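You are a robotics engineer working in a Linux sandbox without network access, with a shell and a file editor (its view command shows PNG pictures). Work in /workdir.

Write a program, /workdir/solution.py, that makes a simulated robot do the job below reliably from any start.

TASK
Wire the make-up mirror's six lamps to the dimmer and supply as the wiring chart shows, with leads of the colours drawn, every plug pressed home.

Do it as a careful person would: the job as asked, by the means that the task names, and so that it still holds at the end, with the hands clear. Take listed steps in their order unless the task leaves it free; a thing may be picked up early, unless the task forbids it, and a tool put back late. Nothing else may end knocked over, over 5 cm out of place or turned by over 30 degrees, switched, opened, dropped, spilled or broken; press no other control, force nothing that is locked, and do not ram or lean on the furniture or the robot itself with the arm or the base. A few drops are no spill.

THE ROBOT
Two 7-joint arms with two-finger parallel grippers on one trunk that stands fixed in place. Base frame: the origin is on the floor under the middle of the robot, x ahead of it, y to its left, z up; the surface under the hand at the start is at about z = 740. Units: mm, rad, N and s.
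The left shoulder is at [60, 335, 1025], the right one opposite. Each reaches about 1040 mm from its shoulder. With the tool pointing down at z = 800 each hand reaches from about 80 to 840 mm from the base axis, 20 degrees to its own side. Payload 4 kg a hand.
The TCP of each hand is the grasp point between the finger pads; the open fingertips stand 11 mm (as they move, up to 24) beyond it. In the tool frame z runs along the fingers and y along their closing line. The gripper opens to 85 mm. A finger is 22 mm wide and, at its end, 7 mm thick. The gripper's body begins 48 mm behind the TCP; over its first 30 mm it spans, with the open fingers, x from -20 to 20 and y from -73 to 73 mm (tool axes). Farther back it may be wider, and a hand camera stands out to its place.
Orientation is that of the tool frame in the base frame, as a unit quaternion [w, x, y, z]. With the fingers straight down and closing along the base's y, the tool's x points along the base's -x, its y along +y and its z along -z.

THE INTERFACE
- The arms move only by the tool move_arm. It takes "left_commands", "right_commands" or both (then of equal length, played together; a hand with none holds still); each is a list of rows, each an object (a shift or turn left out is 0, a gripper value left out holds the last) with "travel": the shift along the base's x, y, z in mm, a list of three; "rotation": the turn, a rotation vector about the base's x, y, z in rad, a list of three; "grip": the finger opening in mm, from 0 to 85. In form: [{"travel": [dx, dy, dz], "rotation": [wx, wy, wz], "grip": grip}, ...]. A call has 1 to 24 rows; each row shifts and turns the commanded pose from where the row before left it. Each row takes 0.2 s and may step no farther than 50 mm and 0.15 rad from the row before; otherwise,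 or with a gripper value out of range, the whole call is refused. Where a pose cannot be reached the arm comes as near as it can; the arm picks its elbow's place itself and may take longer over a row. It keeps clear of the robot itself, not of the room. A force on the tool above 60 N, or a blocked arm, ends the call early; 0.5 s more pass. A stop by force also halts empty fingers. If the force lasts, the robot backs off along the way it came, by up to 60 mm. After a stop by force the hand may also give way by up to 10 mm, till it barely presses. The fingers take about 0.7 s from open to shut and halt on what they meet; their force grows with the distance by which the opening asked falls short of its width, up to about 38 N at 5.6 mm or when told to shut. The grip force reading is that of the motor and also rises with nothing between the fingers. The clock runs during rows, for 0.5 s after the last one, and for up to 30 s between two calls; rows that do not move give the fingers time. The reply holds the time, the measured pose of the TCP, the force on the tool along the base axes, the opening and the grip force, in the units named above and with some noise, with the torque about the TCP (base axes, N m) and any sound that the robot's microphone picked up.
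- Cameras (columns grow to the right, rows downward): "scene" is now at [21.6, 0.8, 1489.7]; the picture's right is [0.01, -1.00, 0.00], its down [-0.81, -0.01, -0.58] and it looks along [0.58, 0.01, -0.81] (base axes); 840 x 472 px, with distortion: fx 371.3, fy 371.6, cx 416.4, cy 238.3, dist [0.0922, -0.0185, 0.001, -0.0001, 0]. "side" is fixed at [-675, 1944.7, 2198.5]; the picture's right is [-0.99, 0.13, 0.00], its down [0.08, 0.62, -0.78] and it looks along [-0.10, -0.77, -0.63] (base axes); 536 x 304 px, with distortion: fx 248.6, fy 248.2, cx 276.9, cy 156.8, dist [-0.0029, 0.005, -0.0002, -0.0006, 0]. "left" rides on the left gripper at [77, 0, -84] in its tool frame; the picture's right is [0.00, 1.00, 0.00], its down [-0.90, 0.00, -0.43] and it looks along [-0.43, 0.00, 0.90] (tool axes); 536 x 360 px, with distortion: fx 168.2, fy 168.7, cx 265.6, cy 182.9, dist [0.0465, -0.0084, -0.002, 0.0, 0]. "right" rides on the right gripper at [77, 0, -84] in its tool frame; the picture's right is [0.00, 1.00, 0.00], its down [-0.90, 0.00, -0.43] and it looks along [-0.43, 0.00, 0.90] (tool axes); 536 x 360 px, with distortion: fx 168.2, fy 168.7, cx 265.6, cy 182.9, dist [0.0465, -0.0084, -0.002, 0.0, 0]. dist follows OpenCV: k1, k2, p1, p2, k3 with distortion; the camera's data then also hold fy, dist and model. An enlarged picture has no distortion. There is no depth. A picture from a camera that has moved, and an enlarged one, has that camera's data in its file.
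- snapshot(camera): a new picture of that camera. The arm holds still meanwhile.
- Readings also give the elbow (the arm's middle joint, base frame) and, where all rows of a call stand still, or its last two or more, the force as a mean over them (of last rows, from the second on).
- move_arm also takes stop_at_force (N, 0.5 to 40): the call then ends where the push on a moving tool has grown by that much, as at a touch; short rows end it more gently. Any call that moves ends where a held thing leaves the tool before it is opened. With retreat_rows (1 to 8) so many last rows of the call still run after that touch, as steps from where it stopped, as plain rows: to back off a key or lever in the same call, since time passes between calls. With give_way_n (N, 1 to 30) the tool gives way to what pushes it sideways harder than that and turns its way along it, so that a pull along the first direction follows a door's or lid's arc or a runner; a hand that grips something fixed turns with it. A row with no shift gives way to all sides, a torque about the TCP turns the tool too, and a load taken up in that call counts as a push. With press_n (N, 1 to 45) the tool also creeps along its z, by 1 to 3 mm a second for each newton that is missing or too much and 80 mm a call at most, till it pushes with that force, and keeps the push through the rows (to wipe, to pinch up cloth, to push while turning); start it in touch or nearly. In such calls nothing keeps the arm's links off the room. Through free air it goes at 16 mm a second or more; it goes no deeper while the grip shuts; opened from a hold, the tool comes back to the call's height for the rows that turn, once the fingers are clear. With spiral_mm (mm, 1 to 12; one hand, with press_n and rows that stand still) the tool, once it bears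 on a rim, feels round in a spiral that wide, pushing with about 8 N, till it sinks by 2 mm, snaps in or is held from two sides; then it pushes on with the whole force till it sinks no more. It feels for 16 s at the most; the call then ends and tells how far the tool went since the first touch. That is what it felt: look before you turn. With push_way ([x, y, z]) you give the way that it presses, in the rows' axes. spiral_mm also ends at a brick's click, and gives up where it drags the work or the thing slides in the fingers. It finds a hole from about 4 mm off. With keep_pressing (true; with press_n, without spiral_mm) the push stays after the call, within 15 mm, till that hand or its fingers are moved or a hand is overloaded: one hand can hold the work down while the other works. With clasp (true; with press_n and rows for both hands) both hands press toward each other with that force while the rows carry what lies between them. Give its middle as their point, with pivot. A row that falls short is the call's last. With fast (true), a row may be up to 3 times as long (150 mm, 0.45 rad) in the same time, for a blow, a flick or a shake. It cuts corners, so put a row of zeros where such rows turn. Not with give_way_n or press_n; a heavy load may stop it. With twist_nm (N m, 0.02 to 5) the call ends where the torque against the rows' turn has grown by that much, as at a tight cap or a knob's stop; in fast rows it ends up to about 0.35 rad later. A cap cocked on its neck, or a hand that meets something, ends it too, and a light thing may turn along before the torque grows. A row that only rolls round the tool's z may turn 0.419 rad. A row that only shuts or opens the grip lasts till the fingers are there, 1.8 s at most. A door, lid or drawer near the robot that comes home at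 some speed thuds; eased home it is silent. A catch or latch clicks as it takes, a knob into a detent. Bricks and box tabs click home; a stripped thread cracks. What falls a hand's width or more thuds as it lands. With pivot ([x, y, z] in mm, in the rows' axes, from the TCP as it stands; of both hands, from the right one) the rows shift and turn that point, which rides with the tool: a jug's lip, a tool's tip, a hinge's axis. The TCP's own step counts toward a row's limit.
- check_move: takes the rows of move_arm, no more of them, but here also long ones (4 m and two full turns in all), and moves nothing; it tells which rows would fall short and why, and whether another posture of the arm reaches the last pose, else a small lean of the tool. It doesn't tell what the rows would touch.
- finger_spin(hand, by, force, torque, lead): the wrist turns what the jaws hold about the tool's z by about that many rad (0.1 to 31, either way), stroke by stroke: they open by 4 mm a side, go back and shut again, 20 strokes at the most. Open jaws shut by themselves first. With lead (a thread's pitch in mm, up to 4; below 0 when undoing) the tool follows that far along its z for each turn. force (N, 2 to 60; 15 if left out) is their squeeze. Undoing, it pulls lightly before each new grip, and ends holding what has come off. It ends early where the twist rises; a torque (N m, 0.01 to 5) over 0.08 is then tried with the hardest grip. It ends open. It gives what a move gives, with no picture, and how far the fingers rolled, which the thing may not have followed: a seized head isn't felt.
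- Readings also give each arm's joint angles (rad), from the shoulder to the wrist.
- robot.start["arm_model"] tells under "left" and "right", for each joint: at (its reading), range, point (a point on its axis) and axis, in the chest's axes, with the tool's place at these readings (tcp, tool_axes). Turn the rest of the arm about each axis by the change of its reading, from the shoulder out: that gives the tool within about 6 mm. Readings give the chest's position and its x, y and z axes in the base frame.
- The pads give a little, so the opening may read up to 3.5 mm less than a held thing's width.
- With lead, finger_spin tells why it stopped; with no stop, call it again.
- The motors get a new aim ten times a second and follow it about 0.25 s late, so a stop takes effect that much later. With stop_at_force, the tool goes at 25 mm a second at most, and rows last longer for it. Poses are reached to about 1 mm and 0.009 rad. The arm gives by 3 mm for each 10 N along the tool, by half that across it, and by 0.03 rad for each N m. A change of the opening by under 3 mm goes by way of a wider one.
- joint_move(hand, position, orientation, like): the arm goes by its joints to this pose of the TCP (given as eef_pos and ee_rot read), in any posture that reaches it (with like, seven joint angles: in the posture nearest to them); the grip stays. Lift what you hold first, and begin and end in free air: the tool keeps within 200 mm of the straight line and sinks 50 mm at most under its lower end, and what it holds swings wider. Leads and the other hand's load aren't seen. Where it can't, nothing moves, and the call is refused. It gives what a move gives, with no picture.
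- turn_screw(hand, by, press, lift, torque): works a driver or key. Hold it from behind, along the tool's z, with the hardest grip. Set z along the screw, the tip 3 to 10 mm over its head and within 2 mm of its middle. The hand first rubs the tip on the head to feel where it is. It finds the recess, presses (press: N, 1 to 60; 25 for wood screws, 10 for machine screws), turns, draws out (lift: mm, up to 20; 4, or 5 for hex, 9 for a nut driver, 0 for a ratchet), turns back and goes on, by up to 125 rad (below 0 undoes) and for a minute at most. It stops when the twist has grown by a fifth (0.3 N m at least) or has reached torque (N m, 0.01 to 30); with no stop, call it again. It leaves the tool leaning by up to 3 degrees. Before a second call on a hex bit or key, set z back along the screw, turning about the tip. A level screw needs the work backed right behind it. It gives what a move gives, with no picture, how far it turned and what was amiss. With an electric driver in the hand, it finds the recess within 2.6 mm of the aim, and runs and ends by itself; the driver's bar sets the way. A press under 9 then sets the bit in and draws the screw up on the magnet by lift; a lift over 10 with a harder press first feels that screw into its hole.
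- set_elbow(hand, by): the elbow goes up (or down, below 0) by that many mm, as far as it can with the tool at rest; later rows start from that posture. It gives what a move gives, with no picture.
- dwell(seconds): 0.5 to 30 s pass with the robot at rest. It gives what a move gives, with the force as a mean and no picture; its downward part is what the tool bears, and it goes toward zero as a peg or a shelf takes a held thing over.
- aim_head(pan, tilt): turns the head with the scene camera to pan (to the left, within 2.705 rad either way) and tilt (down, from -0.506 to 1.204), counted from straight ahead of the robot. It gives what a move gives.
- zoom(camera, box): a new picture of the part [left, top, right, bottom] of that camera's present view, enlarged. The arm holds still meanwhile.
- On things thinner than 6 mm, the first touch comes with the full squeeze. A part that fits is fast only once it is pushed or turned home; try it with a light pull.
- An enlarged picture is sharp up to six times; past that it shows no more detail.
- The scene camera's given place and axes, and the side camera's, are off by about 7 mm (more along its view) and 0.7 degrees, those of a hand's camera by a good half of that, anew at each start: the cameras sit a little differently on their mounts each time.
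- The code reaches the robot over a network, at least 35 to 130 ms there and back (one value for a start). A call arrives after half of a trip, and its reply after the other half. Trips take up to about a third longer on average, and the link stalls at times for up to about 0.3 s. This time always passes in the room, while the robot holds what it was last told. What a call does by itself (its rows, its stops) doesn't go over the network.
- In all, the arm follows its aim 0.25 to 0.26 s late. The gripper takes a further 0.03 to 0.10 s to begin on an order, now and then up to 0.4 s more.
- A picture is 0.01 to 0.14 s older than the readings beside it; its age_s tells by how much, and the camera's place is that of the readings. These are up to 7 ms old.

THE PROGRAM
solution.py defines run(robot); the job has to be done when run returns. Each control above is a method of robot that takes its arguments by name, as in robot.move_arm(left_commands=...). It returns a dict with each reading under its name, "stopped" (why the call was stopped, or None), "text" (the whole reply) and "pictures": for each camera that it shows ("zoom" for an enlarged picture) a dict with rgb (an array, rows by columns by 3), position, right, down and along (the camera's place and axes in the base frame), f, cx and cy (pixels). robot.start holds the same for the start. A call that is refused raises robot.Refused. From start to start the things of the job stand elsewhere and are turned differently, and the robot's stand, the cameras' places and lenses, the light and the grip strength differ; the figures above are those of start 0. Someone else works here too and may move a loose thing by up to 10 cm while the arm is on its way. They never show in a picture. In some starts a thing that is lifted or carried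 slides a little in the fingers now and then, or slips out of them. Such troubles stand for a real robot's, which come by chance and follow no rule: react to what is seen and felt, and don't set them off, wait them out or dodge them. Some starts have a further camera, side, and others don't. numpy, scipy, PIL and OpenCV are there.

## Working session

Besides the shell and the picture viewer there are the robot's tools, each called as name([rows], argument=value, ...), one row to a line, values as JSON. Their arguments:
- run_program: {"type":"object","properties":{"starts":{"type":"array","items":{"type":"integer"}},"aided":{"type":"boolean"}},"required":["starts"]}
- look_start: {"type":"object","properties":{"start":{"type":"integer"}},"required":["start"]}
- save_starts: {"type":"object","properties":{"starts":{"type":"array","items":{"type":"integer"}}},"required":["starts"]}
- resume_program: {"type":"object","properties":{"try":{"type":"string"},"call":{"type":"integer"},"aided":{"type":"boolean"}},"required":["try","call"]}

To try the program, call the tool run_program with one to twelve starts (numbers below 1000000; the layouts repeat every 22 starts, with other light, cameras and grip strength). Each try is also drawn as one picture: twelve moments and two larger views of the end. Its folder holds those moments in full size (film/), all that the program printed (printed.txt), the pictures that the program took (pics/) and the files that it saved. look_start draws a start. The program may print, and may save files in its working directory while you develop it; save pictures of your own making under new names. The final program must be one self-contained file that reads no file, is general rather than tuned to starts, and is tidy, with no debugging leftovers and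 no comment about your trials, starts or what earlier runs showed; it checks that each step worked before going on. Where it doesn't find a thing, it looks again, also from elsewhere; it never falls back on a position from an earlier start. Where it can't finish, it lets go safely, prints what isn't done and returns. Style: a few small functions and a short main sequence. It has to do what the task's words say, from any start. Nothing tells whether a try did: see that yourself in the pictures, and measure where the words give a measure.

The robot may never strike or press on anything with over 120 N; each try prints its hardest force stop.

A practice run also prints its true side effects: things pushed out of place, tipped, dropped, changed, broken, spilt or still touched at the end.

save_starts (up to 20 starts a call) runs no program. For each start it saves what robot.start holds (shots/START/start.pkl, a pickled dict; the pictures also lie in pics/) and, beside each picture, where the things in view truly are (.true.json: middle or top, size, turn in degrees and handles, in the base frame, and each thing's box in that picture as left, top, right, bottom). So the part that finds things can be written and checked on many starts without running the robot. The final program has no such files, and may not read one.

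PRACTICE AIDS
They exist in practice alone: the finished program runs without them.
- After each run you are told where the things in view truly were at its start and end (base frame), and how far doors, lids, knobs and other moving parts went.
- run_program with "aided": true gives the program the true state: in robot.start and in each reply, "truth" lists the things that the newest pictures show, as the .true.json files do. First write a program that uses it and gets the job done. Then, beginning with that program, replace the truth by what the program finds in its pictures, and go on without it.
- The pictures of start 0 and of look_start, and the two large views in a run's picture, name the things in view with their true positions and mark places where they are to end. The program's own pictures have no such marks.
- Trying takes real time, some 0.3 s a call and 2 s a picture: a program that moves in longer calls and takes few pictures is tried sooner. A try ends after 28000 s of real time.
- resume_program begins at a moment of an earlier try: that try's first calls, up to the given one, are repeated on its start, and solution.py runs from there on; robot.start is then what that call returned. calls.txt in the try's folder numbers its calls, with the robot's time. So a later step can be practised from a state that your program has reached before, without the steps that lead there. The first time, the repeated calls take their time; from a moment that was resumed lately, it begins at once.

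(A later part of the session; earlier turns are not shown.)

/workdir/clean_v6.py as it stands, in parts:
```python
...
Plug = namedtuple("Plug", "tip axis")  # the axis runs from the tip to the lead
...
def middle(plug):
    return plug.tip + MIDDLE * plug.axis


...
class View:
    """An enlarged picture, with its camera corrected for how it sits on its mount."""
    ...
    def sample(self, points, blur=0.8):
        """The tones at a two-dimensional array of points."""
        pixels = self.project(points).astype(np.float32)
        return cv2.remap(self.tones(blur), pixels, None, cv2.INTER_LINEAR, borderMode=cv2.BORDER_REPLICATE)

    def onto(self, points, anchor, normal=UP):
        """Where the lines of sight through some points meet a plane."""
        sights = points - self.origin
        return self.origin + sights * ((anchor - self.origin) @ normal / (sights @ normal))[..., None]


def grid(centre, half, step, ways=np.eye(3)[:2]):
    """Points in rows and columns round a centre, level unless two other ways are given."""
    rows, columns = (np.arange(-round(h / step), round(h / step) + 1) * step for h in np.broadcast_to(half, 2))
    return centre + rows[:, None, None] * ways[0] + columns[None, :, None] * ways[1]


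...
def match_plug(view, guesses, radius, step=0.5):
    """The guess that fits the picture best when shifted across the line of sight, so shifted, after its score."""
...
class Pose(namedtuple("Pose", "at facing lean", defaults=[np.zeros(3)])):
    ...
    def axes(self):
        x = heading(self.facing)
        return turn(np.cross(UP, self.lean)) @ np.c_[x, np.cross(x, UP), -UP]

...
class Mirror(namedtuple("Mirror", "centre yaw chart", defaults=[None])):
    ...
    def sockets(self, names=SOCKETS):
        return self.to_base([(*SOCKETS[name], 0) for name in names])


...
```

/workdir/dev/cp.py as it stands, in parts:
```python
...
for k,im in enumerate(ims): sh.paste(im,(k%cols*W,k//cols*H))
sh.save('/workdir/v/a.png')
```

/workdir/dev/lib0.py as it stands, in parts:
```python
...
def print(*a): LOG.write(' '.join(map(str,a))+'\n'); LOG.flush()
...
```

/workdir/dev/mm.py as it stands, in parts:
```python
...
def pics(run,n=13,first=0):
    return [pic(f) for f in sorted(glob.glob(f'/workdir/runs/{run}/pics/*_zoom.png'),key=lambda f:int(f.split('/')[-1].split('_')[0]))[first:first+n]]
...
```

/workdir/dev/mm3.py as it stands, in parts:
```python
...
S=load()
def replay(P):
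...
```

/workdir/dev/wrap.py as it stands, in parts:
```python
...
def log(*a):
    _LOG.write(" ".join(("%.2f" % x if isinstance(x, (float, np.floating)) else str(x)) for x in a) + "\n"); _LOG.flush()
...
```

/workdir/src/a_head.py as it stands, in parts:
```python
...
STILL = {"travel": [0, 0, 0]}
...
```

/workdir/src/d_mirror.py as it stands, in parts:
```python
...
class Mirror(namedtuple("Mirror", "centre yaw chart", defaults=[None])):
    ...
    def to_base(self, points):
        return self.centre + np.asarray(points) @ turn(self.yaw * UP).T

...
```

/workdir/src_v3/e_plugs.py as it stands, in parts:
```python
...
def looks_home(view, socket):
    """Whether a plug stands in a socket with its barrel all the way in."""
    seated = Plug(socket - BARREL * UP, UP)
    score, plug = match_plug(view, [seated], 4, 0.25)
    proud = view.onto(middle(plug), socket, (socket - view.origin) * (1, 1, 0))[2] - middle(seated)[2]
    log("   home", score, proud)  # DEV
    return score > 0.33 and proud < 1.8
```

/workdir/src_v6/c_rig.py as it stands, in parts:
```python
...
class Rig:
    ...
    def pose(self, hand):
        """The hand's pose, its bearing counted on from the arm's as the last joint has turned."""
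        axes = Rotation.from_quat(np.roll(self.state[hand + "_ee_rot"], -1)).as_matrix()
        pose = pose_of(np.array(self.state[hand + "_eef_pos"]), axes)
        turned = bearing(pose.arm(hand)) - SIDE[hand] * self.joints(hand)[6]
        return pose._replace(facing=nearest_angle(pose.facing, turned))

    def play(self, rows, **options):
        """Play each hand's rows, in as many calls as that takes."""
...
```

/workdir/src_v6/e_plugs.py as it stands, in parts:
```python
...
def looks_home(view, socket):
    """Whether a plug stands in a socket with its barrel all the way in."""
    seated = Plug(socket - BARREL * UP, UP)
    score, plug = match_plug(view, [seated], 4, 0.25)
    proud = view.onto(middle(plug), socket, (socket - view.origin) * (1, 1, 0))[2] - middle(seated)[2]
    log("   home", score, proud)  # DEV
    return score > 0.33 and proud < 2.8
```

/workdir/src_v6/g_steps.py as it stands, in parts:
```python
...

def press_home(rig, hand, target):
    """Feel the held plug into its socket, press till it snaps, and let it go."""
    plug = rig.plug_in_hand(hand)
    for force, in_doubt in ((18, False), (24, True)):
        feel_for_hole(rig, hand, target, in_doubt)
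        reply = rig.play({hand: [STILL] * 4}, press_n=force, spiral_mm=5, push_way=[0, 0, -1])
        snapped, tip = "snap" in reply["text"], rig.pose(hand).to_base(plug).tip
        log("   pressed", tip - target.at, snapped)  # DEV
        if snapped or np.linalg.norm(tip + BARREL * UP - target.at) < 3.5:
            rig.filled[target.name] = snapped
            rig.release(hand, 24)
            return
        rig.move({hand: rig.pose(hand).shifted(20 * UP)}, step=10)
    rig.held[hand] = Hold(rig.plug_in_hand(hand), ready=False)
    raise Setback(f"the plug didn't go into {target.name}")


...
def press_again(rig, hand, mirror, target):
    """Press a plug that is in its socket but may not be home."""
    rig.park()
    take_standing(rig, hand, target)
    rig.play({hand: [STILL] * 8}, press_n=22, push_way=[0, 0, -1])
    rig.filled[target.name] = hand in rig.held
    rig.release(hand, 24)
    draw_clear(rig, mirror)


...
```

run_program(starts=[1000,1001,1002,1003,1004,1005,1006,1007,1008,1009,1010])

```text
start 1000: the program ran to its end; ended at 805 s after 448 calls; force stops 0; side effects: none; picture: runs/048_start1000/film.png
truly, at the start (base frame, mm): red link lead middle [691.0, 515.0, 743.0]; red barrel plug middle [676.0, 441.0, 745.0], turned 0.0 degrees; red barrel plug middle [720.0, 445.0, 745.0], turned -166.0 degrees; blue link lead middle [562.0, 544.0, 742.0]; blue barrel plug middle [568.0, 448.0, 745.0], turned 17.0 degrees; blue barrel plug middle [610.0, 461.0, 745.0], turned -162.0 degrees; white link lead middle [517.0, 472.0, 743.0]; white barrel plug middle [467.0, 420.0, 745.0], turned -30.0 degrees; white barrel plug middle [507.0, 401.0, 745.0], turned 160.0 degrees; white link lead middle [350.0, -209.0,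 743.0]; white barrel plug middle [351.0, -137.0, 745.0], turned -14.0 degrees; white barrel plug middle [393.0, -151.0, 745.0], turned 156.0 degrees; white link lead middle [478.0, -233.0, 743.0]; white barrel plug middle [464.0, -163.0, 745.0], turned -3.0 degrees; white barrel plug middle [508.0, -168.0, 745.0], turned 168.0 degrees; white link lead middle [585.0, -238.0, 743.0]
truly, at the end (base frame, mm): red link lead middle [642.0, 318.0, 852.0]; red barrel plug middle [658.0, 325.0, 786.0], turned 142.0 degrees; red barrel plug middle [598.0, 325.0, 786.0], turned -106.0 degrees; blue link lead middle [603.0, -67.0, 825.0]; blue barrel plug middle [498.0, -95.0, 786.0], turned 101.0 degrees; blue barrel plug middle [698.0, -95.0, 786.0], turned -122.0 degrees; white link lead middle [715.0, 135.0, 849.0]; white barrel plug middle [698.0, 155.0, 786.0], turned 164.0 degrees; white barrel plug middle [698.0, 109.0, 786.0], turned 177.0 degrees; white link lead middle [711.0, 1.0, 851.0]; white barrel plug middle [698.0, -15.0, 786.0], turned -165.0 degrees; white barrel plug middle [698.0, 30.0, 786.0], turned 141.0 degrees; white link lead middle [510.0, 124.0, 849.0]; white barrel plug middle [498.0, 110.0, 786.0], turned -164.0 degrees; white barrel plug middle [498.0, 155.0, 786.0], turned 139.0 degrees; white link lead middle [508.0, -1.0, 849.0]
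Setback from 1 OUT to 2 IN: stopped in row 8 (right hand): the held thing left the tool; the commanded pose is now the measured one
All seven leads are plugged in.

start 1001: the program ran to its end; ended at 766 s after 423 calls; force stops 0; side effects: none; picture: runs/048_start1001/film.png
truly, at the start (base frame, mm): red link lead middle [793.0, 363.0, 743.0]; red barrel plug middle [801.0, 287.0, 745.0], turned 17.0 degrees; red barrel plug middle [841.0, 304.0, 745.0], turned -150.0 degrees; blue link lead middle [568.0, 471.0, 742.0]; blue barrel plug middle [589.0, 378.0, 745.0], turned 26.0 degrees; blue barrel plug middle [628.0, 397.0, 745.0], turned -155.0 degrees; white link lead middle [500.0, 442.0, 743.0]; white barrel plug middle [471.0, 377.0, 745.0], turned -11.0 degrees; white barrel plug middle [514.0, 372.0, 745.0], turned 179.0 degrees; white link lead middle [334.0, -211.0, 743.0]; white barrel plug middle [331.0, -140.0, 745.0], turned -11.0 degrees; white barrel plug middle [374.0, -152.0, 745.0], turned 159.0 degrees; white link lead middle [543.0, -318.0, 743.0]; white barrel plug middle [514.0, -253.0, 745.0], turned 10.0 degrees; white barrel plug middle [558.0, -248.0, 745.0], turned -179.0 degrees; white link lead middle [636.0, -325.0, 743.0]
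truly, at the end (base frame, mm): red link lead middle [639.0, 274.0, 855.0]; red barrel plug middle [658.0, 275.0, 786.0], turned 162.0 degrees; red barrel plug middle [598.0, 275.0, 786.0], turned -148.0 degrees; blue link lead middle [605.0, -116.0, 828.0]; blue barrel plug middle [499.0, -145.0, 786.0], turned 103.0 degrees; blue barrel plug middle [698.0, -145.0, 786.0], turned -120.0 degrees; white link lead middle [715.0, 86.0, 849.0]; white barrel plug middle [698.0, 105.0, 786.0], turned 166.0 degrees; white barrel plug middle [698.0, 60.0, 786.0], turned -177.0 degrees; white link lead middle [712.0, -49.0, 850.0]; white barrel plug middle [698.0, -65.0, 786.0], turned -165.0 degrees; white barrel plug middle [698.0, -20.0, 786.0], turned 144.0 degrees; white link lead middle [511.0, 76.0, 850.0]; white barrel plug middle [498.0, 60.0, 786.0], turned -166.0 degrees; white barrel plug middle [498.0, 105.0, 786.0], turned 150.0 degrees; white link lead middle [510.0, -53.0, 847.0]
All seven leads are plugged in.

start 1002: the program ran to its end; ended at 733 s after 422 calls; force stops 0; side effects: none; picture: runs/048_start1002/film.png
truly, at the start (base frame, mm): red link lead middle [762.0, 440.0, 743.0]; red barrel plug middle [737.0, 368.0, 745.0], turned -8.0 degrees; red barrel plug middle [781.0, 366.0, 745.0], turned -175.0 degrees; blue link lead middle [668.0, 448.0, 742.0]; blue barrel plug middle [626.0, 361.0, 745.0], turned -12.0 degrees; blue barrel plug middle [669.0, 352.0, 745.0], turned 167.0 degrees; white link lead middle [546.0, 422.0, 743.0]; white barrel plug middle [531.0, 352.0, 745.0], turned 1.0 degrees; white barrel plug middle [575.0, 356.0, 745.0], turned -169.0 degrees; white link lead middle [440.0, -168.0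, 743.0]; white barrel plug middle [395.0, -113.0, 745.0], turned 26.0 degrees; white barrel plug middle [436.0, -97.0, 745.0], turned -164.0 degrees; white link lead middle [637.0, -301.0, 743.0]; white barrel plug middle [589.0, -249.0, 745.0], turned 29.0 degrees; white barrel plug middle [629.0, -230.0, 745.0], turned -161.0 degrees; white link lead middle [711.0, -289.0, 743.0]
truly, at the end (base frame, mm): red link lead middle [692.0, 272.0, 853.0]; red barrel plug middle [708.0, 275.0, 786.0], turned 157.0 degrees; red barrel plug middle [648.0, 275.0, 786.0], turned -108.0 degrees; blue link lead middle [655.0, -116.0, 827.0]; blue barrel plug middle [548.0, -145.0, 786.0], turned 104.0 degrees; blue barrel plug middle [748.0, -145.0, 786.0], turned -121.0 degrees; white link lead middle [766.0, 87.0, 849.0]; white barrel plug middle [748.0, 105.0, 786.0], turned 161.0 degrees; white barrel plug middle [748.0, 60.0, 786.0], turned -179.0 degrees; white link lead middle [760.0, -48.0, 851.0]; white barrel plug middle [748.0, -65.0, 786.0], turned -164.0 degrees; white barrel plug middle [748.0, -20.0, 786.0], turned 156.0 degrees; white link lead middle [561.0, 76.0, 850.0]; white barrel plug middle [548.0, 60.0, 786.0], turned -167.0 degrees; white barrel plug middle [548.0, 105.0, 786.0], turned 152.0 degrees; white link lead middle [558.0, -50.0, 850.0]
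All seven leads are plugged in.

start 1003: the program ran to its end; ended at 788 s after 458 calls; force stops 0; side effects: none; picture: runs/048_start1003/film.png
truly, at the start (base frame, mm): red link lead middle [663.0, 414.0, 743.0]; red barrel plug middle [675.0, 339.0, 745.0], turned 20.0 degrees; red barrel plug middle [715.0, 358.0, 745.0], turned -145.0 degrees; blue link lead middle [595.0, 420.0, 742.0]; blue barrel plug middle [553.0, 333.0, 745.0], turned -12.0 degrees; blue barrel plug middle [596.0, 324.0, 745.0], turned 167.0 degrees; white link lead middle [362.0, 280.0, 743.0]; white barrel plug middle [349.0, 210.0, 745.0], turned 3.0 degrees; white barrel plug middle [393.0, 216.0, 745.0], turned -166.0 degrees; white link lead middle [482.0, -400.0, 744.0]; white barrel plug middle [461.0, -331.0, 745.0], turned -180.0 degrees; white barrel plug middle [505.0, -332.0, 746.0], turned 155.0 degrees; white link lead middle [516.0, -342.0, 743.0]; white barrel plug middle [504.0, -272.0, 745.0], turned 170.0 degrees; white barrel plug middle [548.0, -278.0, 745.0], turned -6.0 degrees; white link lead middle [662.0, -376.0, 743.0]
truly, at the end (base frame, mm): red link lead middle [640.0, 225.0, 854.0]; red barrel plug middle [658.0, 225.0, 786.0], turned 168.0 degrees; red barrel plug middle [598.0, 225.0, 786.0], turned -137.0 degrees; blue link lead middle [604.0, -166.0, 825.0]; blue barrel plug middle [498.0, -195.0, 786.0], turned 101.0 degrees; blue barrel plug middle [698.0, -195.0, 786.0], turned -122.0 degrees; white link lead middle [709.0, -87.0, 852.0]; white barrel plug middle [698.0, -69.0, 786.0], turned 166.0 degrees; white barrel plug middle [698.0, -115.0, 786.0], turned -156.0 degrees; white link lead middle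 [710.0, 24.0, 850.0]; white barrel plug middle [698.0, 10.0, 786.0], turned 165.0 degrees; white barrel plug middle [698.0, 55.0, 786.0], turned 148.0 degrees; white link lead middle [512.0, 25.0, 849.0]; white barrel plug middle [498.0, 10.0, 786.0], turned -163.0 degrees; white barrel plug middle [498.0, 55.0, 786.0], turned 144.0 degrees; white link lead middle [507.0, -102.0, 848.0]
Setback from supply OUT to dimmer IN: a plug slid on the way
All seven leads are plugged in.

start 1004: the program ran to its end; ended at 774 s after 424 calls; force stops 0; side effects: none; picture: runs/048_start1004/film.png
truly, at the start (base frame, mm): red link lead middle [784.0, 308.0, 743.0]; red barrel plug middle [746.0, 242.0, 745.0], turned -19.0 degrees; red barrel plug middle [789.0, 232.0, 745.0], turned 175.0 degrees; blue link lead middle [585.0, 341.0, 742.0]; blue barrel plug middle [561.0, 248.0, 745.0], turned -1.0 degrees; blue barrel plug middle [605.0, 247.0, 745.0], turned 178.0 degrees; white link lead middle [411.0, 290.0, 743.0]; white barrel plug middle [401.0, 220.0, 745.0], turned 5.0 degrees; white barrel plug middle [445.0, 227.0, 745.0], turned -165.0 degrees; white link lead middle [418.0, -397.0, 743.0]; white barrel plug middle [369.0, -345.0, 745.0], turned 30.0 degrees; white barrel plug middle [409.0, -326.0, 745.0], turned -160.0 degrees; white link lead middle [476.0, -426.0, 743.0]; white barrel plug middle [475.0, -354.0, 745.0], turned -13.0 degrees; white barrel plug middle [517.0, -367.0, 745.0], turned 157.0 degrees; white link lead middle [634.0, -391.0, 743.0]
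truly, at the end (base frame, mm): red link lead middle [617.0, 201.0, 842.0]; red barrel plug middle [598.0, 175.0, 786.0], turned -73.0 degrees; red barrel plug middle [658.0, 175.0, 786.0], turned 73.0 degrees; blue link lead middle [604.0, -217.0, 825.0]; blue barrel plug middle [498.0, -245.0, 786.0], turned 103.0 degrees; blue barrel plug middle [698.0, -245.0, 786.0], turned -128.0 degrees; white link lead middle [709.0, -12.0, 851.0]; white barrel plug middle [698.0, 5.0, 786.0], turned 164.0 degrees; white barrel plug middle [698.0, -40.0, 786.0], turned 170.0 degrees; white link lead middle [712.0, -148.0, 850.0]; white barrel plug middle [698.0, -164.0, 786.0], turned -162.0 degrees; white barrel plug middle [698.0, -120.0, 786.0], turned 136.0 degrees; white link lead middle [510.0, -28.0, 848.0]; white barrel plug middle [498.0, -40.0, 786.0], turned -166.0 degrees; white barrel plug middle [498.0, 5.0, 786.0], turned 150.0 degrees; white link lead middle [509.0, -153.0, 848.0]
All seven leads are plugged in.

start 1005: the program ran to its end; ended at 758 s after 435 calls; force stops 0; side effects: none; picture: runs/048_start1005/film.png
truly, at the start (base frame, mm): red link lead middle [737.0, 485.0, 743.0]; red barrel plug middle [738.0, 408.0, 745.0], turned 12.0 degrees; red barrel plug middle [780.0, 422.0, 745.0], turned -154.0 degrees; blue link lead middle [645.0, 485.0, 742.0]; blue barrel plug middle [574.0, 421.0, 745.0], turned -34.0 degrees; blue barrel plug middle [610.0, 396.0, 745.0], turned 145.0 degrees; white link lead middle [383.0, 374.0, 743.0]; white barrel plug middle [381.0, 302.0, 745.0], turned 12.0 degrees; white barrel plug middle [423.0, 315.0, 745.0], turned -158.0 degrees; white link lead middle [374.0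, -237.0, 743.0]; white barrel plug middle [389.0, -168.0, 745.0], turned -26.0 degrees; white barrel plug middle [427.0, -190.0, 745.0], turned 145.0 degrees; white link lead middle [572.0, -244.0, 743.0]; white barrel plug middle [538.0, -181.0, 745.0], turned 15.0 degrees; white barrel plug middle [581.0, -173.0, 745.0], turned -174.0 degrees; white link lead middle [677.0, -291.0, 743.0]
truly, at the end (base frame, mm): red link lead middle [617.0, 351.0, 842.0]; red barrel plug middle [598.0, 325.0, 786.0], turned -75.0 degrees; red barrel plug middle [658.0, 325.0, 786.0], turned 76.0 degrees; blue link lead middle [605.0, -65.0, 831.0]; blue barrel plug middle [498.0, -95.0, 786.0], turned 112.0 degrees; blue barrel plug middle [698.0, -95.0, 786.0], turned -133.0 degrees; white link lead middle [714.0, 14.0, 849.0]; white barrel plug middle [698.0, 30.0, 786.0], turned 166.0 degrees; white barrel plug middle [698.0, -15.0, 786.0], turned -152.0 degrees; white link lead middle [711.0, 125.0, 850.0]; white barrel plug middle [698.0, 110.0, 786.0], turned 164.0 degrees; white barrel plug middle [698.0, 155.0, 786.0], turned 152.0 degrees; white link lead middle [510.0, 128.0, 851.0]; white barrel plug middle [498.0, 110.0, 786.0], turned -166.0 degrees; white barrel plug middle [498.0, 156.0, 787.0], turned 164.0 degrees; white link lead middle [511.0, 1.0, 849.0]
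Setback from 5 IN to 4 OUT: the plug slipped out of the left hand
All seven leads are plugged in.

start 1006: the program ran to its end; ended at 806 s after 465 calls; force stops 0; side effects: none; picture: runs/048_start1006/film.png
truly, at the start (base frame, mm): red link lead middle [672.0, 439.0, 745.0]; red barrel plug middle [695.0, 365.0, 745.0], turned -149.0 degrees; red barrel plug middle [727.0, 390.0, 745.0], turned -149.0 degrees; blue link lead middle [622.0, 484.0, 743.0]; blue barrel plug middle [591.0, 391.0, 745.0], turned 172.0 degrees; blue barrel plug middle [631.0, 392.0, 746.0], turned -99.0 degrees; white link lead middle [496.0, 428.0, 743.0]; white barrel plug middle [449.0, 374.0, 745.0], turned -27.0 degrees; white barrel plug middle [490.0, 357.0, 745.0], turned 163.0 degrees; white link lead middle [448.0, -306.0, 743.0]; white barrel plug middle [441.0, -235.0, 745.0], turned -8.0 degrees; white barrel plug middle [484.0, -244.0, 745.0], turned 163.0 degrees; white link lead middle [561.0, -329.0, 743.0]; white barrel plug middle [527.0, -266.0, 745.0], turned 15.0 degrees; white barrel plug middle [571.0, -258.0, 745.0], turned -175.0 degrees; white link lead middle [640.0, -291.0, 743.0]
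truly, at the end (base frame, mm): red link lead middle [616.0, 285.0, 854.0]; red barrel plug middle [658.0, 275.0, 786.0], turned -41.0 degrees; red barrel plug middle [598.0, 275.0, 786.0], turned -161.0 degrees; blue link lead middle [604.0, -117.0, 827.0]; blue barrel plug middle [498.0, -145.0, 786.0], turned 102.0 degrees; blue barrel plug middle [698.0, -145.0, 786.0], turned -125.0 degrees; white link lead middle [712.0, -36.0, 850.0]; white barrel plug middle [698.0, -20.0, 786.0], turned 165.0 degrees; white barrel plug middle [698.0, -65.0, 786.0], turned -141.0 degrees; white link lead middle [711.0, 74.0, 850.0]; white barrel plug middle [698.0, 60.0, 786.0], turned 165.0 degrees; white barrel plug middle [698.0, 105.0, 786.0], turned 150.0 degrees; white link lead middle [512.0, 76.0, 849.0]; white barrel plug middle [498.0, 60.0, 786.0], turned -162.0 degrees; white barrel plug middle [498.0, 105.0, 786.0], turned 149.0 degrees; white link lead middle [509.0, -50.0, 851.0]
All seven leads are plugged in.

start 1007: the program ran to its end; ended at 776 s after 446 calls; force stops 0; side effects: none; picture: runs/048_start1007/film.png
truly, at the start (base frame, mm): red link lead middle [771.0, 384.0, 743.0]; red barrel plug middle [719.0, 329.0, 745.0], turned -33.0 degrees; red barrel plug middle [758.0, 309.0, 745.0], turned 162.0 degrees; blue link lead middle [669.0, 394.0, 742.0]; blue barrel plug middle [623.0, 310.0, 745.0], turned -15.0 degrees; blue barrel plug middle [665.0, 298.0, 745.0], turned 164.0 degrees; white link lead middle [526.0, 324.0, 743.0]; white barrel plug middle [470.0, 280.0, 745.0], turned -39.0 degrees; white barrel plug middle [506.0, 256.0, 745.0], turned 152.0 degrees; white link lead middle [485.0, -350.0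, 743.0]; white barrel plug middle [458.0, -284.0, 745.0], turned 9.0 degrees; white barrel plug middle [502.0, -280.0, 745.0], turned 180.0 degrees; white link lead middle [587.0, -390.0, 743.0]; white barrel plug middle [582.0, -319.0, 745.0], turned -10.0 degrees; white barrel plug middle [625.0, -330.0, 745.0], turned 160.0 degrees; white link lead middle [705.0, -338.0, 743.0]
truly, at the end (base frame, mm): red link lead middle [689.0, 230.0, 855.0]; red barrel plug middle [708.0, 226.0, 786.0], turned 160.0 degrees; red barrel plug middle [648.0, 226.0, 786.0], turned -130.0 degrees; blue link lead middle [654.0, -165.0, 825.0]; blue barrel plug middle [548.0, -195.0, 786.0], turned 104.0 degrees; blue barrel plug middle [748.0, -195.0, 786.0], turned -119.0 degrees; white link lead middle [766.0, 38.0, 848.0]; white barrel plug middle [748.0, 56.0, 786.0], turned 165.0 degrees; white barrel plug middle [748.0, 10.0, 786.0], turned -167.0 degrees; white link lead middle [760.0, -99.0, 851.0]; white barrel plug middle [748.0, -115.0, 786.0], turned -166.0 degrees; white barrel plug middle [748.0, -70.0, 786.0], turned 152.0 degrees; white link lead middle [561.0, 26.0, 850.0]; white barrel plug middle [548.0, 10.0, 786.0], turned -163.0 degrees; white barrel plug middle [548.0, 55.0, 786.0], turned 149.0 degrees; white link lead middle [560.0, -101.0, 850.0]
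All seven leads are plugged in.

start 1008: the program ran to its end; ended at 824 s after 461 calls; force stops 0; side effects: none; picture: runs/048_start1008/film.png
truly, at the start (base frame, mm): red link lead middle [774.0, 376.0, 743.0]; red barrel plug middle [740.0, 307.0, 745.0], turned -15.0 degrees; red barrel plug middle [783.0, 300.0, 745.0], turned 178.0 degrees; blue link lead middle [664.0, 351.0, 742.0]; blue barrel plug middle [650.0, 256.0, 745.0], turned 5.0 degrees; blue barrel plug middle [694.0, 259.0, 745.0], turned -176.0 degrees; white link lead middle [522.0, 348.0, 743.0]; white barrel plug middle [480.0, 290.0, 745.0], turned -22.0 degrees; white barrel plug middle [522.0, 277.0, 745.0], turned 168.0 degrees; white link lead middle [475.0, -400.0, 743.0]; white barrel plug middle [471.0, -328.0, 745.0], turned -11.0 degrees; white barrel plug middle [514.0, -340.0, 745.0], turned 160.0 degrees; white link lead middle [639.0, -431.0, 745.0]; white barrel plug middle [587.0, -379.0, 745.0], turned -151.0 degrees; white barrel plug middle [626.0, -365.0, 746.0], turned -175.0 degrees; white link lead middle [691.0, -432.0, 745.0]
truly, at the end (base frame, mm): red link lead middle [693.0, 166.0, 851.0]; red barrel plug middle [708.0, 176.0, 786.0], turned 138.0 degrees; red barrel plug middle [648.0, 175.0, 786.0], turned -124.0 degrees; blue link lead middle [645.0, -267.0, 837.0]; blue barrel plug middle [748.0, -245.0, 786.0], turned -104.0 degrees; blue barrel plug middle [548.0, -245.0, 786.0], turned 81.0 degrees; white link lead middle [765.0, -13.0, 849.0]; white barrel plug middle [748.0, 5.0, 786.0], turned 163.0 degrees; white barrel plug middle [748.0, -40.0, 786.0], turned -178.0 degrees; white link lead middle [760.0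, -148.0, 851.0]; white barrel plug middle [748.0, -165.0, 786.0], turned -166.0 degrees; white barrel plug middle [748.0, -120.0, 786.0], turned 159.0 degrees; white link lead middle [561.0, -23.0, 849.0]; white barrel plug middle [548.0, -40.0, 786.0], turned -168.0 degrees; white barrel plug middle [548.0, 6.0, 786.0], turned 140.0 degrees; white link lead middle [558.0, -151.0, 849.0]
All seven leads are plugged in.

start 1009: the program ran to its end; ended at 771 s after 443 calls; force stops 0; side effects: none; picture: runs/048_start1009/film.png
truly, at the start (base frame, mm): red link lead middle [738.0, 535.0, 743.0]; red barrel plug middle [701.0, 468.0, 745.0], turned -18.0 degrees; red barrel plug middle [744.0, 459.0, 745.0], turned 176.0 degrees; blue link lead middle [607.0, 517.0, 742.0]; blue barrel plug middle [605.0, 422.0, 745.0], turned 12.0 degrees; blue barrel plug middle [648.0, 431.0, 745.0], turned -169.0 degrees; white link lead middle [521.0, 518.0, 743.0]; white barrel plug middle [504.0, 449.0, 745.0], turned 0.0 degrees; white barrel plug middle [548.0, 452.0, 745.0], turned -170.0 degrees; white link lead middle [439.0, -119.0, 743.0]; white barrel plug middle [382.0, -76.0, 745.0], turned 39.0 degrees; white barrel plug middle [418.0, -51.0, 745.0], turned -150.0 degrees; white link lead middle [572.0, -250.0, 743.0]; white barrel plug middle [579.0, -178.0, 745.0], turned -19.0 degrees; white barrel plug middle [619.0, -196.0, 745.0], turned 151.0 degrees; white link lead middle [696.0, -268.0, 743.0]
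truly, at the end (base frame, mm): red link lead middle [689.0, 325.0, 855.0]; red barrel plug middle [708.0, 325.0, 786.0], turned 161.0 degrees; red barrel plug middle [648.0, 325.0, 786.0], turned -146.0 degrees; blue link lead middle [655.0, -66.0, 829.0]; blue barrel plug middle [548.0, -95.0, 786.0], turned 104.0 degrees; blue barrel plug middle [748.0, -95.0, 786.0], turned -124.0 degrees; white link lead middle [765.0, 138.0, 849.0]; white barrel plug middle [748.0, 155.0, 786.0], turned 164.0 degrees; white barrel plug middle [748.0, 110.0, 786.0], turned -172.0 degrees; white link lead middle [760.0, 3.0, 851.0]; white barrel plug middle [748.0, -15.0, 786.0], turned -164.0 degrees; white barrel plug middle [748.0, 30.0, 786.0], turned 151.0 degrees; white link lead middle [562.0, 125.0, 849.0]; white barrel plug middle [548.0, 110.0, 786.0], turned -165.0 degrees; white barrel plug middle [548.0, 155.0, 786.0], turned 148.0 degrees; white link lead middle [557.0, 0.0, 851.0]
All seven leads are plugged in.

start 1010: the program ran to its end; ended at 775 s after 442 calls; force stops 0; side effects: none; picture: runs/048_start1010/film.png
truly, at the start (base frame, mm): red link lead middle [730.0, 374.0, 743.0]; red barrel plug middle [690.0, 309.0, 745.0], turned -21.0 degrees; red barrel plug middle [733.0, 298.0, 745.0], turned 173.0 degrees; blue link lead middle [582.0, 413.0, 742.0]; blue barrel plug middle [595.0, 318.0, 745.0], turned 22.0 degrees; blue barrel plug middle [636.0, 334.0, 745.0], turned -159.0 degrees; white link lead middle [354.0, 326.0, 743.0]; white barrel plug middle [362.0, 255.0, 745.0], turned 19.0 degrees; white barrel plug middle [402.0, 273.0, 745.0], turned -150.0 degrees; white link lead middle [375.0, -212.0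, 743.0]; white barrel plug middle [330.0, -158.0, 745.0], turned 26.0 degrees; white barrel plug middle [370.0, -141.0, 745.0], turned -163.0 degrees; white link lead middle [496.0, -346.0, 743.0]; white barrel plug middle [474.0, -278.0, 745.0], turned 4.0 degrees; white barrel plug middle [518.0, -279.0, 745.0], turned 175.0 degrees; white link lead middle [572.0, -372.0, 743.0]
truly, at the end (base frame, mm): red link lead middle [639.0, 224.0, 855.0]; red barrel plug middle [658.0, 225.0, 786.0], turned 162.0 degrees; red barrel plug middle [598.0, 225.0, 786.0], turned -136.0 degrees; blue link lead middle [605.0, -166.0, 830.0]; blue barrel plug middle [498.0, -195.0, 786.0], turned 107.0 degrees; blue barrel plug middle [698.0, -195.0, 786.0], turned -132.0 degrees; white link lead middle [712.0, -87.0, 850.0]; white barrel plug middle [698.0, -70.0, 786.0], turned 166.0 degrees; white barrel plug middle [698.0, -115.0, 786.0], turned -147.0 degrees; white link lead middle [712.0, 23.0, 849.0]; white barrel plug middle [698.0, 10.0, 786.0], turned 167.0 degrees; white barrel plug middle [698.0, 55.0, 786.0], turned 149.0 degrees; white link lead middle [512.0, 25.0, 849.0]; white barrel plug middle [498.0, 9.0, 786.0], turned -165.0 degrees; white barrel plug middle [498.0, 55.0, 786.0], turned 154.0 degrees; white link lead middle [508.0, -101.0, 850.0]
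Setback from 5 IN to 4 OUT: stopped in row 14 (left hand): the held thing left the tool; the commanded pose is now the measured one
All seven leads are plugged in.
```

```bash
cd /workdir; cat > dev/fin.py <<'E'
import sys
args=sys.argv[1:]; sys.argv=sys.argv[:1]
import mm; _l=mm.load; mm.load=lambda p='/workdir/clean_v6.py':_l(p)
from mm3 import *
from PIL import ImageDraw
# fin.py px names runs...: the plugs in the last inspection, with the outline of a seated plug
px=float(args[0]); want=args[1].split(','); names=[n for n in S.SOCKETS if n!='6 OUT']; cols=[]
for run in args[2:]:
    run=os.path.basename(run); m,miss,ns,rig=replay(pics(run)); P=pics(run,10**6)[-14:]; col=[]; pr=[]
    for n,p in zip(names,P):
        s=m.sockets([n])[0]; v=S.View(p,rig.mounts['scene']); seated=S.Plug(s-S.BARREL*S.UP,S.UP); sc,pl=S.match_plug(v,[seated],4,0.25)
        pr.append(v.onto(S.middle(pl),s,(s-v.origin)*(1,1,0))[2]-S.middle(seated)[2])
        if n in want:
            im=Image.fromarray(np.uint8(np.clip((np.exp(v.sample(S.grid(S.middle(seated),(20,16),1/px,v.axes[[1,0]]),0.3))-20)*1.2,0,255)))
            ImageDraw.Draw(im).text((2,2),f"{run.split('start')[1]} {n}",fill=(255,255,0)); col.append(np.array(im))
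    print(run,'proud max',round(max(pr),1),names[int(np.argmax(pr))]); cols.append(col)
Image.fromarray(np.hstack([np.vstack(c) for c in cols]) if len(cols)>2 else np.vstack([np.hstack(c) for c in cols])).save('/workdir/v/a.png')
E
cd dev; python3 fin.py 9 "1 IN,1 OUT,2 IN,2 OUT" 048_start1005 040_start103; cd ..; awk '{print $4}' runs/048_start1005/calls.txt | cut -c1 | tr -d '\n'; echo; sed -n 183,205p runs/048_start1005/calls.txt | tr '\n' ';'; grep -h "pressed" runs/047_*/log.txt | sed 's/[][]/ /g' | awk '{print int($4*2)/2, $5}' | sort -n | uniq -c | tr '\n' ';'; grep -h -B1 -A2 "pressed" runs/047_start235/log.txt | head -8 | cut -c1-420
```

```text
048_start1005 proud max 1.4 1 OUT
040_start103 proud max 1.9 dimmer OUT
assmzzzmzmzmzmzmzmmzmzmzmzmzmzmzzzzmmmzmmmmmmmmmmzzmzzmmmmmmmmmzzmzzmmmmmmzzmzzmmmmmmmmmmmmmmmjzzzzmmmzmmmmmmmmmmzzmzzmmmmmmmmmzzmzzmmmmmmmmmmmmmmmjzzzzmmmzmmmmmmmmmzzmzzmmmmmmmmmzzmzzmmmmmmmmmmmmmmmmjjzzzzmmmzmmmmmmmmmzzmmzzmmmmmmmmmzzmmzzmmmmmmmmmmmmmmmjzzzzmmmzmmmmmmmmmmzzmzzmzzmmmmmmmmmzzmzzmzzmmmmmmmmmmmmmmmzzzzmmmzmmmmmmmmmmzzmzzmmmmmmmmmzzmzzmmmmmmmmmmmmmmmjjzzzzmmmzmmmmmmmmmzzmzzmmmmmmmmmzzmzzmmmmmmmmmmmmmmmmzzzzzzzzzzzzzzm
183 321.3 s zoom;184 321.4 s zoom;185 323.4 s move_arm;186 325.3 s move_arm;187 327.9 s move_arm;188 330.2 s move_arm;189 331.6 s move_arm;190 332.8 s move_arm;191 336.1 s move_arm;192 344.3 s move_arm;193 345.9 s move_arm;194 347.3 s move_arm;195 350.0 s move_arm;196 353.2 s move_arm;197 354.5 s move_arm;198 355.9 s move_arm;199 357.9 s move_arm;200 361.2 s move_arm;201 362.9 s joint_move;202 365.4 s joint_move;203 365.5 s zoom;204 367.1 s zoom;205 368.7 s zoom;      1 -11 True;     11 -10.5 True;     27 -10 True;     63 -9.5 True;     38 -9 True;     21 -8.5 True;      6 -8 True;      1 -7.5 True;  # 73 move_arm t 129.00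 L [698.5, 36.0, 807.3] F[1.5, -0.8, 0.2] w10.3 q[0.2, 1.1, 0.1, 1.0, -0.9, 1.1, -1.3] ey259 {'press_n': 18} ['the left tool went since the first touch: [0.8, -0.2, -6.3]', 'heard: snap', 'stopped in row 4 (left hand): it sank and bears again, or is held from two sides; the commanded pose is now the measured one']
   pressed [  1.09  -0.93 -10.37] True
  # 74 move_arm t 130.00 L [698.5, 36.0, 807.2] F[0.0, -0.1, 0.4] w23.6 q[0.2, 1.1, 0.1, 1.0, -0.9, 1.1, -1.3] ey260  
  # 75 move_arm t 131.30 R [696.6, -20.6, 825.1] F[-0.3, -0.8, 0.2] w11.0 q[0.3, 1.1, 0.4, 1.0, -1.1, 1.2, -1.2] ey-215  
--
  # 77 move_arm t 138.00 R [697.9, -21.3, 808.3] F[1.5, 0.7, -0.7] w11.0 q[0.3, 1.1, 0.4, 1.0, -1.2, 1.2, -1.2] ey-218 {'press_n': 18} ['the right tool went since the first touch: [0.2, -0.3, -6.0]', 'heard: snap', 'stopped in row 4 (right hand): it sank and bears again, or is held from two sides; the commanded pose is now the measured one']
   pressed [ 1.18 -0.17 -9.93] True
  # 78 move_arm t 139.00 R [697.8, -21.3, 808.2] F[0.5, 0.3, -0.2] w23.5 q[0.3, 1.1, 0.4, 1.0, -1.2, 1.2, -1.2] ey-218  
```

View /workdir/v/a.png

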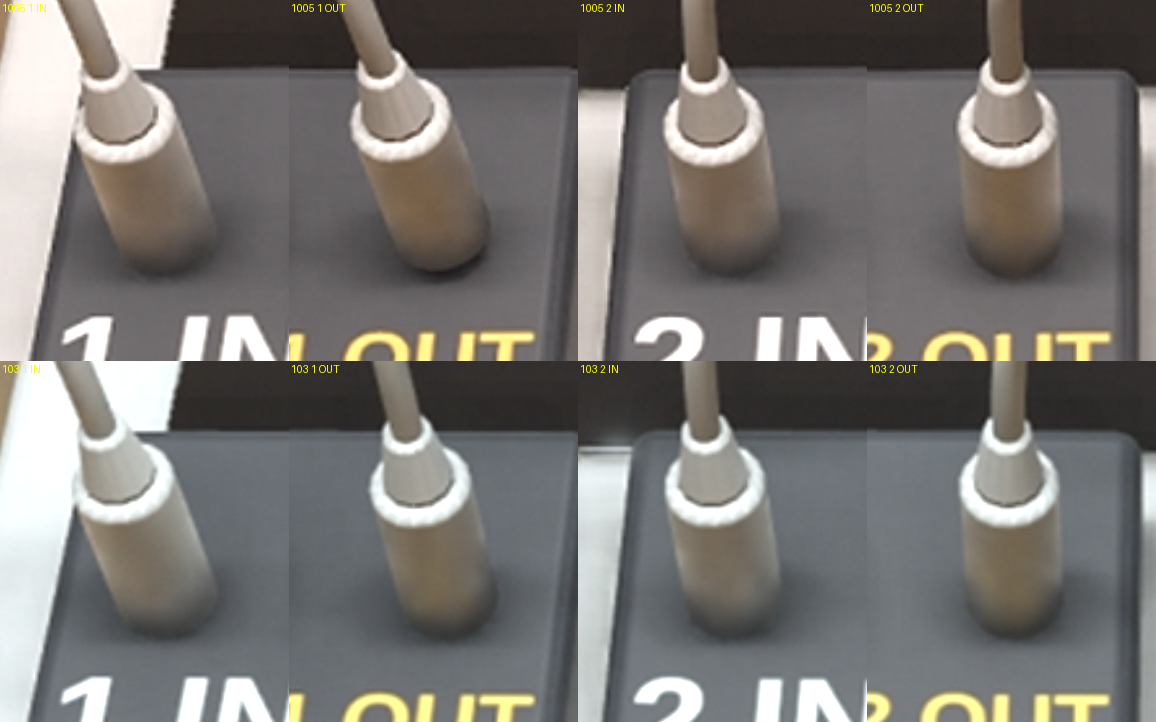

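```bash
cd /workdir; cat dev/wrap.py | head -70; grep -n "home 0.64" -B3 -A28 runs/047_start201/log.txt | grep -v zoom | sed 's/q\[[^]]*\] ey[-0-9]*//g' | cut -c1-190 | grep -v "home 0.[5-9][0-9] -"; grep "press_n" runs/047_start201/log.txt | sed 's/q\[[^]]*\] ey[-0-9]*//g; s/the commanded.*//; s/the \w* tool went since the first touch//; s/stopped in row//' | cut -c1-190
```

```text
# ---- development only
import builtins, pickle, time, traceback
np.set_printoptions(precision=2, suppress=True, linewidth=200)
_LOG = open("log.txt", "w")
def log(*a):
    _LOG.write(" ".join(("%.2f" % x if isinstance(x, (float, np.floating)) else str(x)) for x in a) + "\n"); _LOG.flush()
_KEPT = [0]
def keep(name, views, *rest):
    _KEPT[0] += 1
    pickle.dump(([(v.picture, v.origin, v.axes) for v in views], [tuple(r) if isinstance(r, tuple) else r for r in rest]), open(f"{name}{_KEPT[0]:03d}.pkl", "wb"))
class Spy:
    def __init__(s, robot):
        s._r, s.Refused, s.n, s.truth = robot, robot.Refused, 0, None
        s.start = dict(robot.start)
        if "arm_model" not in s.start or len(s.start.get("pictures", {})) < 3:
            s.start.update(s.dwell(seconds=0.5))
            s.start["pictures"] = {c: s.snapshot(camera=c)["pictures"][c] for c in CAMERAS}
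    def __getattr__(s, name):
        def call(**kw):
            s.n += 1
            try:
                r = getattr(s._r, name)(**kw)
            except s._r.Refused as e:
                log("  #", s.n, name, "REFUSED", e); raise
            s.truth = r.get("truth", s.truth)
            if name in ("zoom", "snapshot"):
                log("  #", s.n, name, kw); return r
            hands = [h for h in SIDE if h + "_commands" in kw or kw.get("hand") == h]
            extra = [l for l in r["text"].split("\n") if not l.startswith(("left_", "right_", "time", "chest", "head")) and "allow" not in l]
            opts = {k: v for k, v in kw.items() if k in ("stop_at_force", "press_n")}
            if "time" in r:
                log("  #", s.n, name, "t", r["time"], *[f"{h[0].upper()} {r[h+'_eef_pos']} F{r[h+'_contact_force']} w{r[h+'_grip_width']} q{np.round(r[h+'_joint angles'],1).tolist()} ey{r[h+'_elbow'][1]:.0f}" for h in hands], opts or "", extra or "")
            else:
                log("  #", s.n, name, extra)
            return r
        return call
def trace(name, show):
    owner, _, attr = name.rpartition(".")
    f = getattr(globals()[owner], attr) if owner else globals()[attr]
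    def g(*a, **k):
        try:
            r = f(*a, **k)
        except Setback as e:
            log(name, "SETBACK", e); raise
        log(name, *show(r, *a)); return r
    setattr(globals()[owner], attr, g) if owner else globals().__setitem__(attr, g)
def resumed(robot, calib):
    rig = Rig(Spy(robot)); m, rig.mounts = pickle.loads(calib)
    return rig, Mirror(*m)

def true_error(rig, hand):
    pose = rig.pose(hand); p = pose.to_base(rig.held[hand].plug); c = p.tip + 21 * p.axis
    T = [t for t in rig.robot.truth or [] if "plug" in t["name"] and np.linalg.norm(np.array(t["centre"]) - c) < 25]
    if T:
        tilt = np.degrees(np.arccos(abs(p.axis[2])))
        return np.r_[(np.array(T[0]["centre"]) - c) @ pose.axes, min(T[0].get("tilt", 0), 180 - T[0].get("tilt", 0)) - tilt]
_call, _ERR = Rig.call, {}
def _spy_call(rig, control, **kw):
    r = _call(rig, control, **kw)
    for hand in SIDE:
        if hand not in rig.held: _ERR.pop(hand, None); continue
        e = true_error(rig, hand)
        if e is not None and (hand not in _ERR or np.linalg.norm((e - _ERR[hand]) * (1, 1, 1, .4)) > 1.9):
            log("   INHAND" if hand not in _ERR else "   SLID", hand, e.round(1), "t", r.get("time")); _ERR[hand] = e
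    return r
Rig.call = _spy_call
_WATCH = []
def _near(rig, c, r=30):
3103:   home 0.64 3.10
3107-   home 0.70 1.27
3124-LEAD Lead(colour='white', left='2 OUT', right='3 IN')
3125-  # 439 move_arm t 786.70 L [399.6, 470.2, 1020.1] F[-0.2, 0.1, 0.9] w24.5  R [420.7, -335.3, 1020.6] F[-0.3, -0.1, -0.2] w24.6   
3126-  # 440 move_arm t 787.90 L [399.6, 470.2, 1020.1] F[0.3, 0.4, 0.2] w21.6   
3127-  # 441 move_arm t 791.10 L [516.7, 12.6, 942.9] F[-1.0, -0.5, -0.5] w21.6   
3128-  # 442 move_arm t 793.10 L [518.1, 10.3, 842.9] F[-0.4, 0.4, 0.8] w21.6   
3129-  # 443 move_arm t 794.90 L [501.5, -12.9, 808.0] F[-0.9, 1.0, -0.3] w21.6   
3130-  # 444 move_arm t 796.00 L [501.6, -12.9, 808.3] F[0.6, -0.1, -0.3] w10.7   
3131-  # 445 move_arm t 798.20 L [501.7, -13.0, 806.5] F[-3.2, 4.2, 20.9] w10.7  {'press_n': 22} 
3132-  # 446 move_arm t 799.60 L [501.6, -13.0, 806.7] F[-0.7, 0.9, 0.3] w24.5   
3133-  # 447 move_arm t 800.80 L [510.4, 5.5, 829.6] F[-5.3, -7.0, 2.7] w24.5   
3134-  # 448 move_arm t 802.10 L [514.2, 12.8, 943.5] F[0.7, -0.6, -0.4] w24.5   
3135-  # 449 move_arm t 805.90 L [401.9, 468.7, 1019.3] F[-0.7, -0.2, 0.2] w24.5  R [420.0, -334.5, 1020.3] F[-0.6, 0.5, 0.6] w24.6   
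3137-   home 0.74 0.00
3139-   home 0.70 0.08
3143-   home 0.65 0.39
--
3164-  # 464 move_arm t 809.10 L [399.9, 470.5, 1020.2] F[-0.3, -0.6, -0.6] w24.5  R [419.9, -334.5, 1020.3] F[-0.5, 0.1, -0.6] w24.6   
  # 74 move_arm t 126.80 L [697.5, -11.2, 808.7] F[-0.5, -0.7, -0.6] w10.5  {'press_n': 18} [': [-0.6, 1.1, -7.0]', 'heard: snap', ' 4 (left hand): it sank and bears again, or is held from t
  # 78 move_arm t 135.30 R [697.7, -70.8, 808.8] F[-0.2, -0.1, -0.6] w10.6  {'press_n': 18} [': [-0.6, -0.7, -6.8]', 'heard: snap', ' 4 (right hand): it sank and bears again, or is held from
  # 131 move_arm t 228.20 L [698.4, 113.4, 807.8] F[-0.3, 0.1, 1.0] w10.6  {'press_n': 18} [': [0.0, 0.7, -5.9]', 'heard: snap', ' 4 (left hand): it sank and bears again, or is held from two
  # 135 move_arm t 237.60 R [694.2, 54.0, 807.5] F[0.0, -0.5, 0.7] w10.8  {'press_n': 18} [': [-0.8, -0.7, -6.0]', 'heard: snap', ' 4 (right hand): it sank and bears again, or is held from t
  # 184 move_arm t 325.30 L [497.8, 110.3, 808.1] F[0.3, -1.4, 0.7] w10.8  {'press_n': 18} [': [0.1, 0.4, -5.6]', 'heard: snap', ' 4 (left hand): it sank and bears again, or is held from two
  # 188 move_arm t 333.10 R [498.1, 51.5, 807.5] F[-0.3, 0.6, -0.2] w10.8  {'press_n': 18} [': [-0.2, -0.7, -6.7]', 'heard: snap', ' 4 (right hand): it sank and bears again, or is held from 
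  # 238 move_arm t 433.20 L [502.8, -13.1, 808.9] F[-3.6, -4.2, 7.2] w10.8  {'press_n': 18} [': [1.5, 0.6, -5.6]', 'heard: snap']
  # 242 move_arm t 442.60 R [498.2, -70.9, 808.6] F[0.0, -0.1, 1.0] w11.0  {'press_n': 18} [': [-1.0, -1.3, -8.2]', 'heard: snap', ' 4 (right hand): it sank and bears again, or is held from 
  # 308 move_arm t 566.40 L [502.3, -139.0, 807.0] F[-0.6, -0.6, 0.3] w10.6  {'press_n': 18} [': [-1.6, 0.4, -8.6]', 'heard: snap', ' 4 (left hand): it sank and bears again, or is held from 
  # 312 move_arm t 575.50 R [698.1, -154.5, 806.7] F[0.8, 1.4, 0.4] w10.6  {'press_n': 18} [': [-0.5, -1.1, -6.4]', 'heard: snap', ' 4 (right hand): it sank and bears again, or is held from 
  # 362 move_arm t 667.00 L [657.7, 283.4, 807.8] F[-0.2, -0.8, -0.8] w10.3  {'press_n': 18} [': [-0.1, 0.6, -6.0]', 'heard: snap', ' 4 (left hand): it sank and bears again, or is held from 
  # 367 move_arm t 676.90 R [597.2, 268.7, 808.1] F[-0.6, 0.5, -0.7] w10.3  {'press_n': 18} [': [-0.9, -1.2, -7.0]', 'heard: snap', ' 4 (right hand): it sank and bears again, or is held from
  # 415 move_arm t 766.80 L [497.9, 281.8, 807.3] F[-0.8, 0.1, 0.7] w10.6  {'press_n': 18} [': [-0.3, 0.4, -6.1]', 'heard: snap', ' 4 (left hand): it sank and bears again, or is held from tw
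  # 419 move_arm t 774.90 R [501.2, 180.1, 808.1] F[-0.1, -0.8, 0.5] w10.8  {'press_n': 18} [': [-0.2, -0.6, -6.8]', 'heard: snap', ' 4 (right hand): it sank and bears again, or is held from
  # 445 move_arm t 798.20 L [501.7, -13.0, 806.5] F[-3.2, 4.2, 20.9] w10.7  {'press_n': 22} 
```

```bash
cd /workdir && python3 - <<'E'
def edit(p,*pairs):
    s=open(p).read()
    for a,b in pairs:
        assert s.count(a)==1,a
        s=s.replace(a,b)
    open(p,'w').write(s)
edit('src/g_steps.py',
('''def press_home(rig, hand, target):
    """Feel the held plug into its socket, press till it snaps, and let it go."""
''','''def push_down(rig, hand, force=20, rows=8, **options):
    """Press the held plug down; tells whether it snapped in."""
    return "snap" in rig.play({hand: [STILL] * rows}, press_n=force, push_way=[0, 0, -1], **options)["text"]


def press_home(rig, hand, target):
    """Feel the held plug into its socket till it snaps, press on so that it sits flush, and let it go."""
'''),
('''        reply = rig.play({hand: [STILL] * 4}, press_n=force, spiral_mm=5, push_way=[0, 0, -1])
        snapped, tip = "snap" in reply["text"], rig.pose(hand).to_base(plug).tip
''','''        snapped = push_down(rig, hand, force, rows=4, spiral_mm=5)
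        tip = rig.pose(hand).to_base(plug).tip
'''),
('''            rig.filled[target.name] = snapped
''','''            rig.filled[target.name] = push_down(rig, hand) or snapped
'''),
('''    rig.play({hand: [STILL] * 8}, press_n=22, push_way=[0, 0, -1])
''','''    push_down(rig, hand, 24)
'''))
edit('src/e_plugs.py',("proud < 2.8","proud < 1.8"))
E
cat > dev/x5.py <<'E'
_home2 = looks_home
def looks_home(view, socket):
    r = _home2(view, socket)
    for t in RIG.robot.truth or []:
        if "plug" in t["name"] and np.linalg.norm(np.array(t["centre"]) - socket) < 25:
            log("   SEAT", t["centre"][2], t.get("tilt"), t.get("foot_top_z"))
    return r
E
./mk.sh x2 x5
```

```text
1184 solution.py
```

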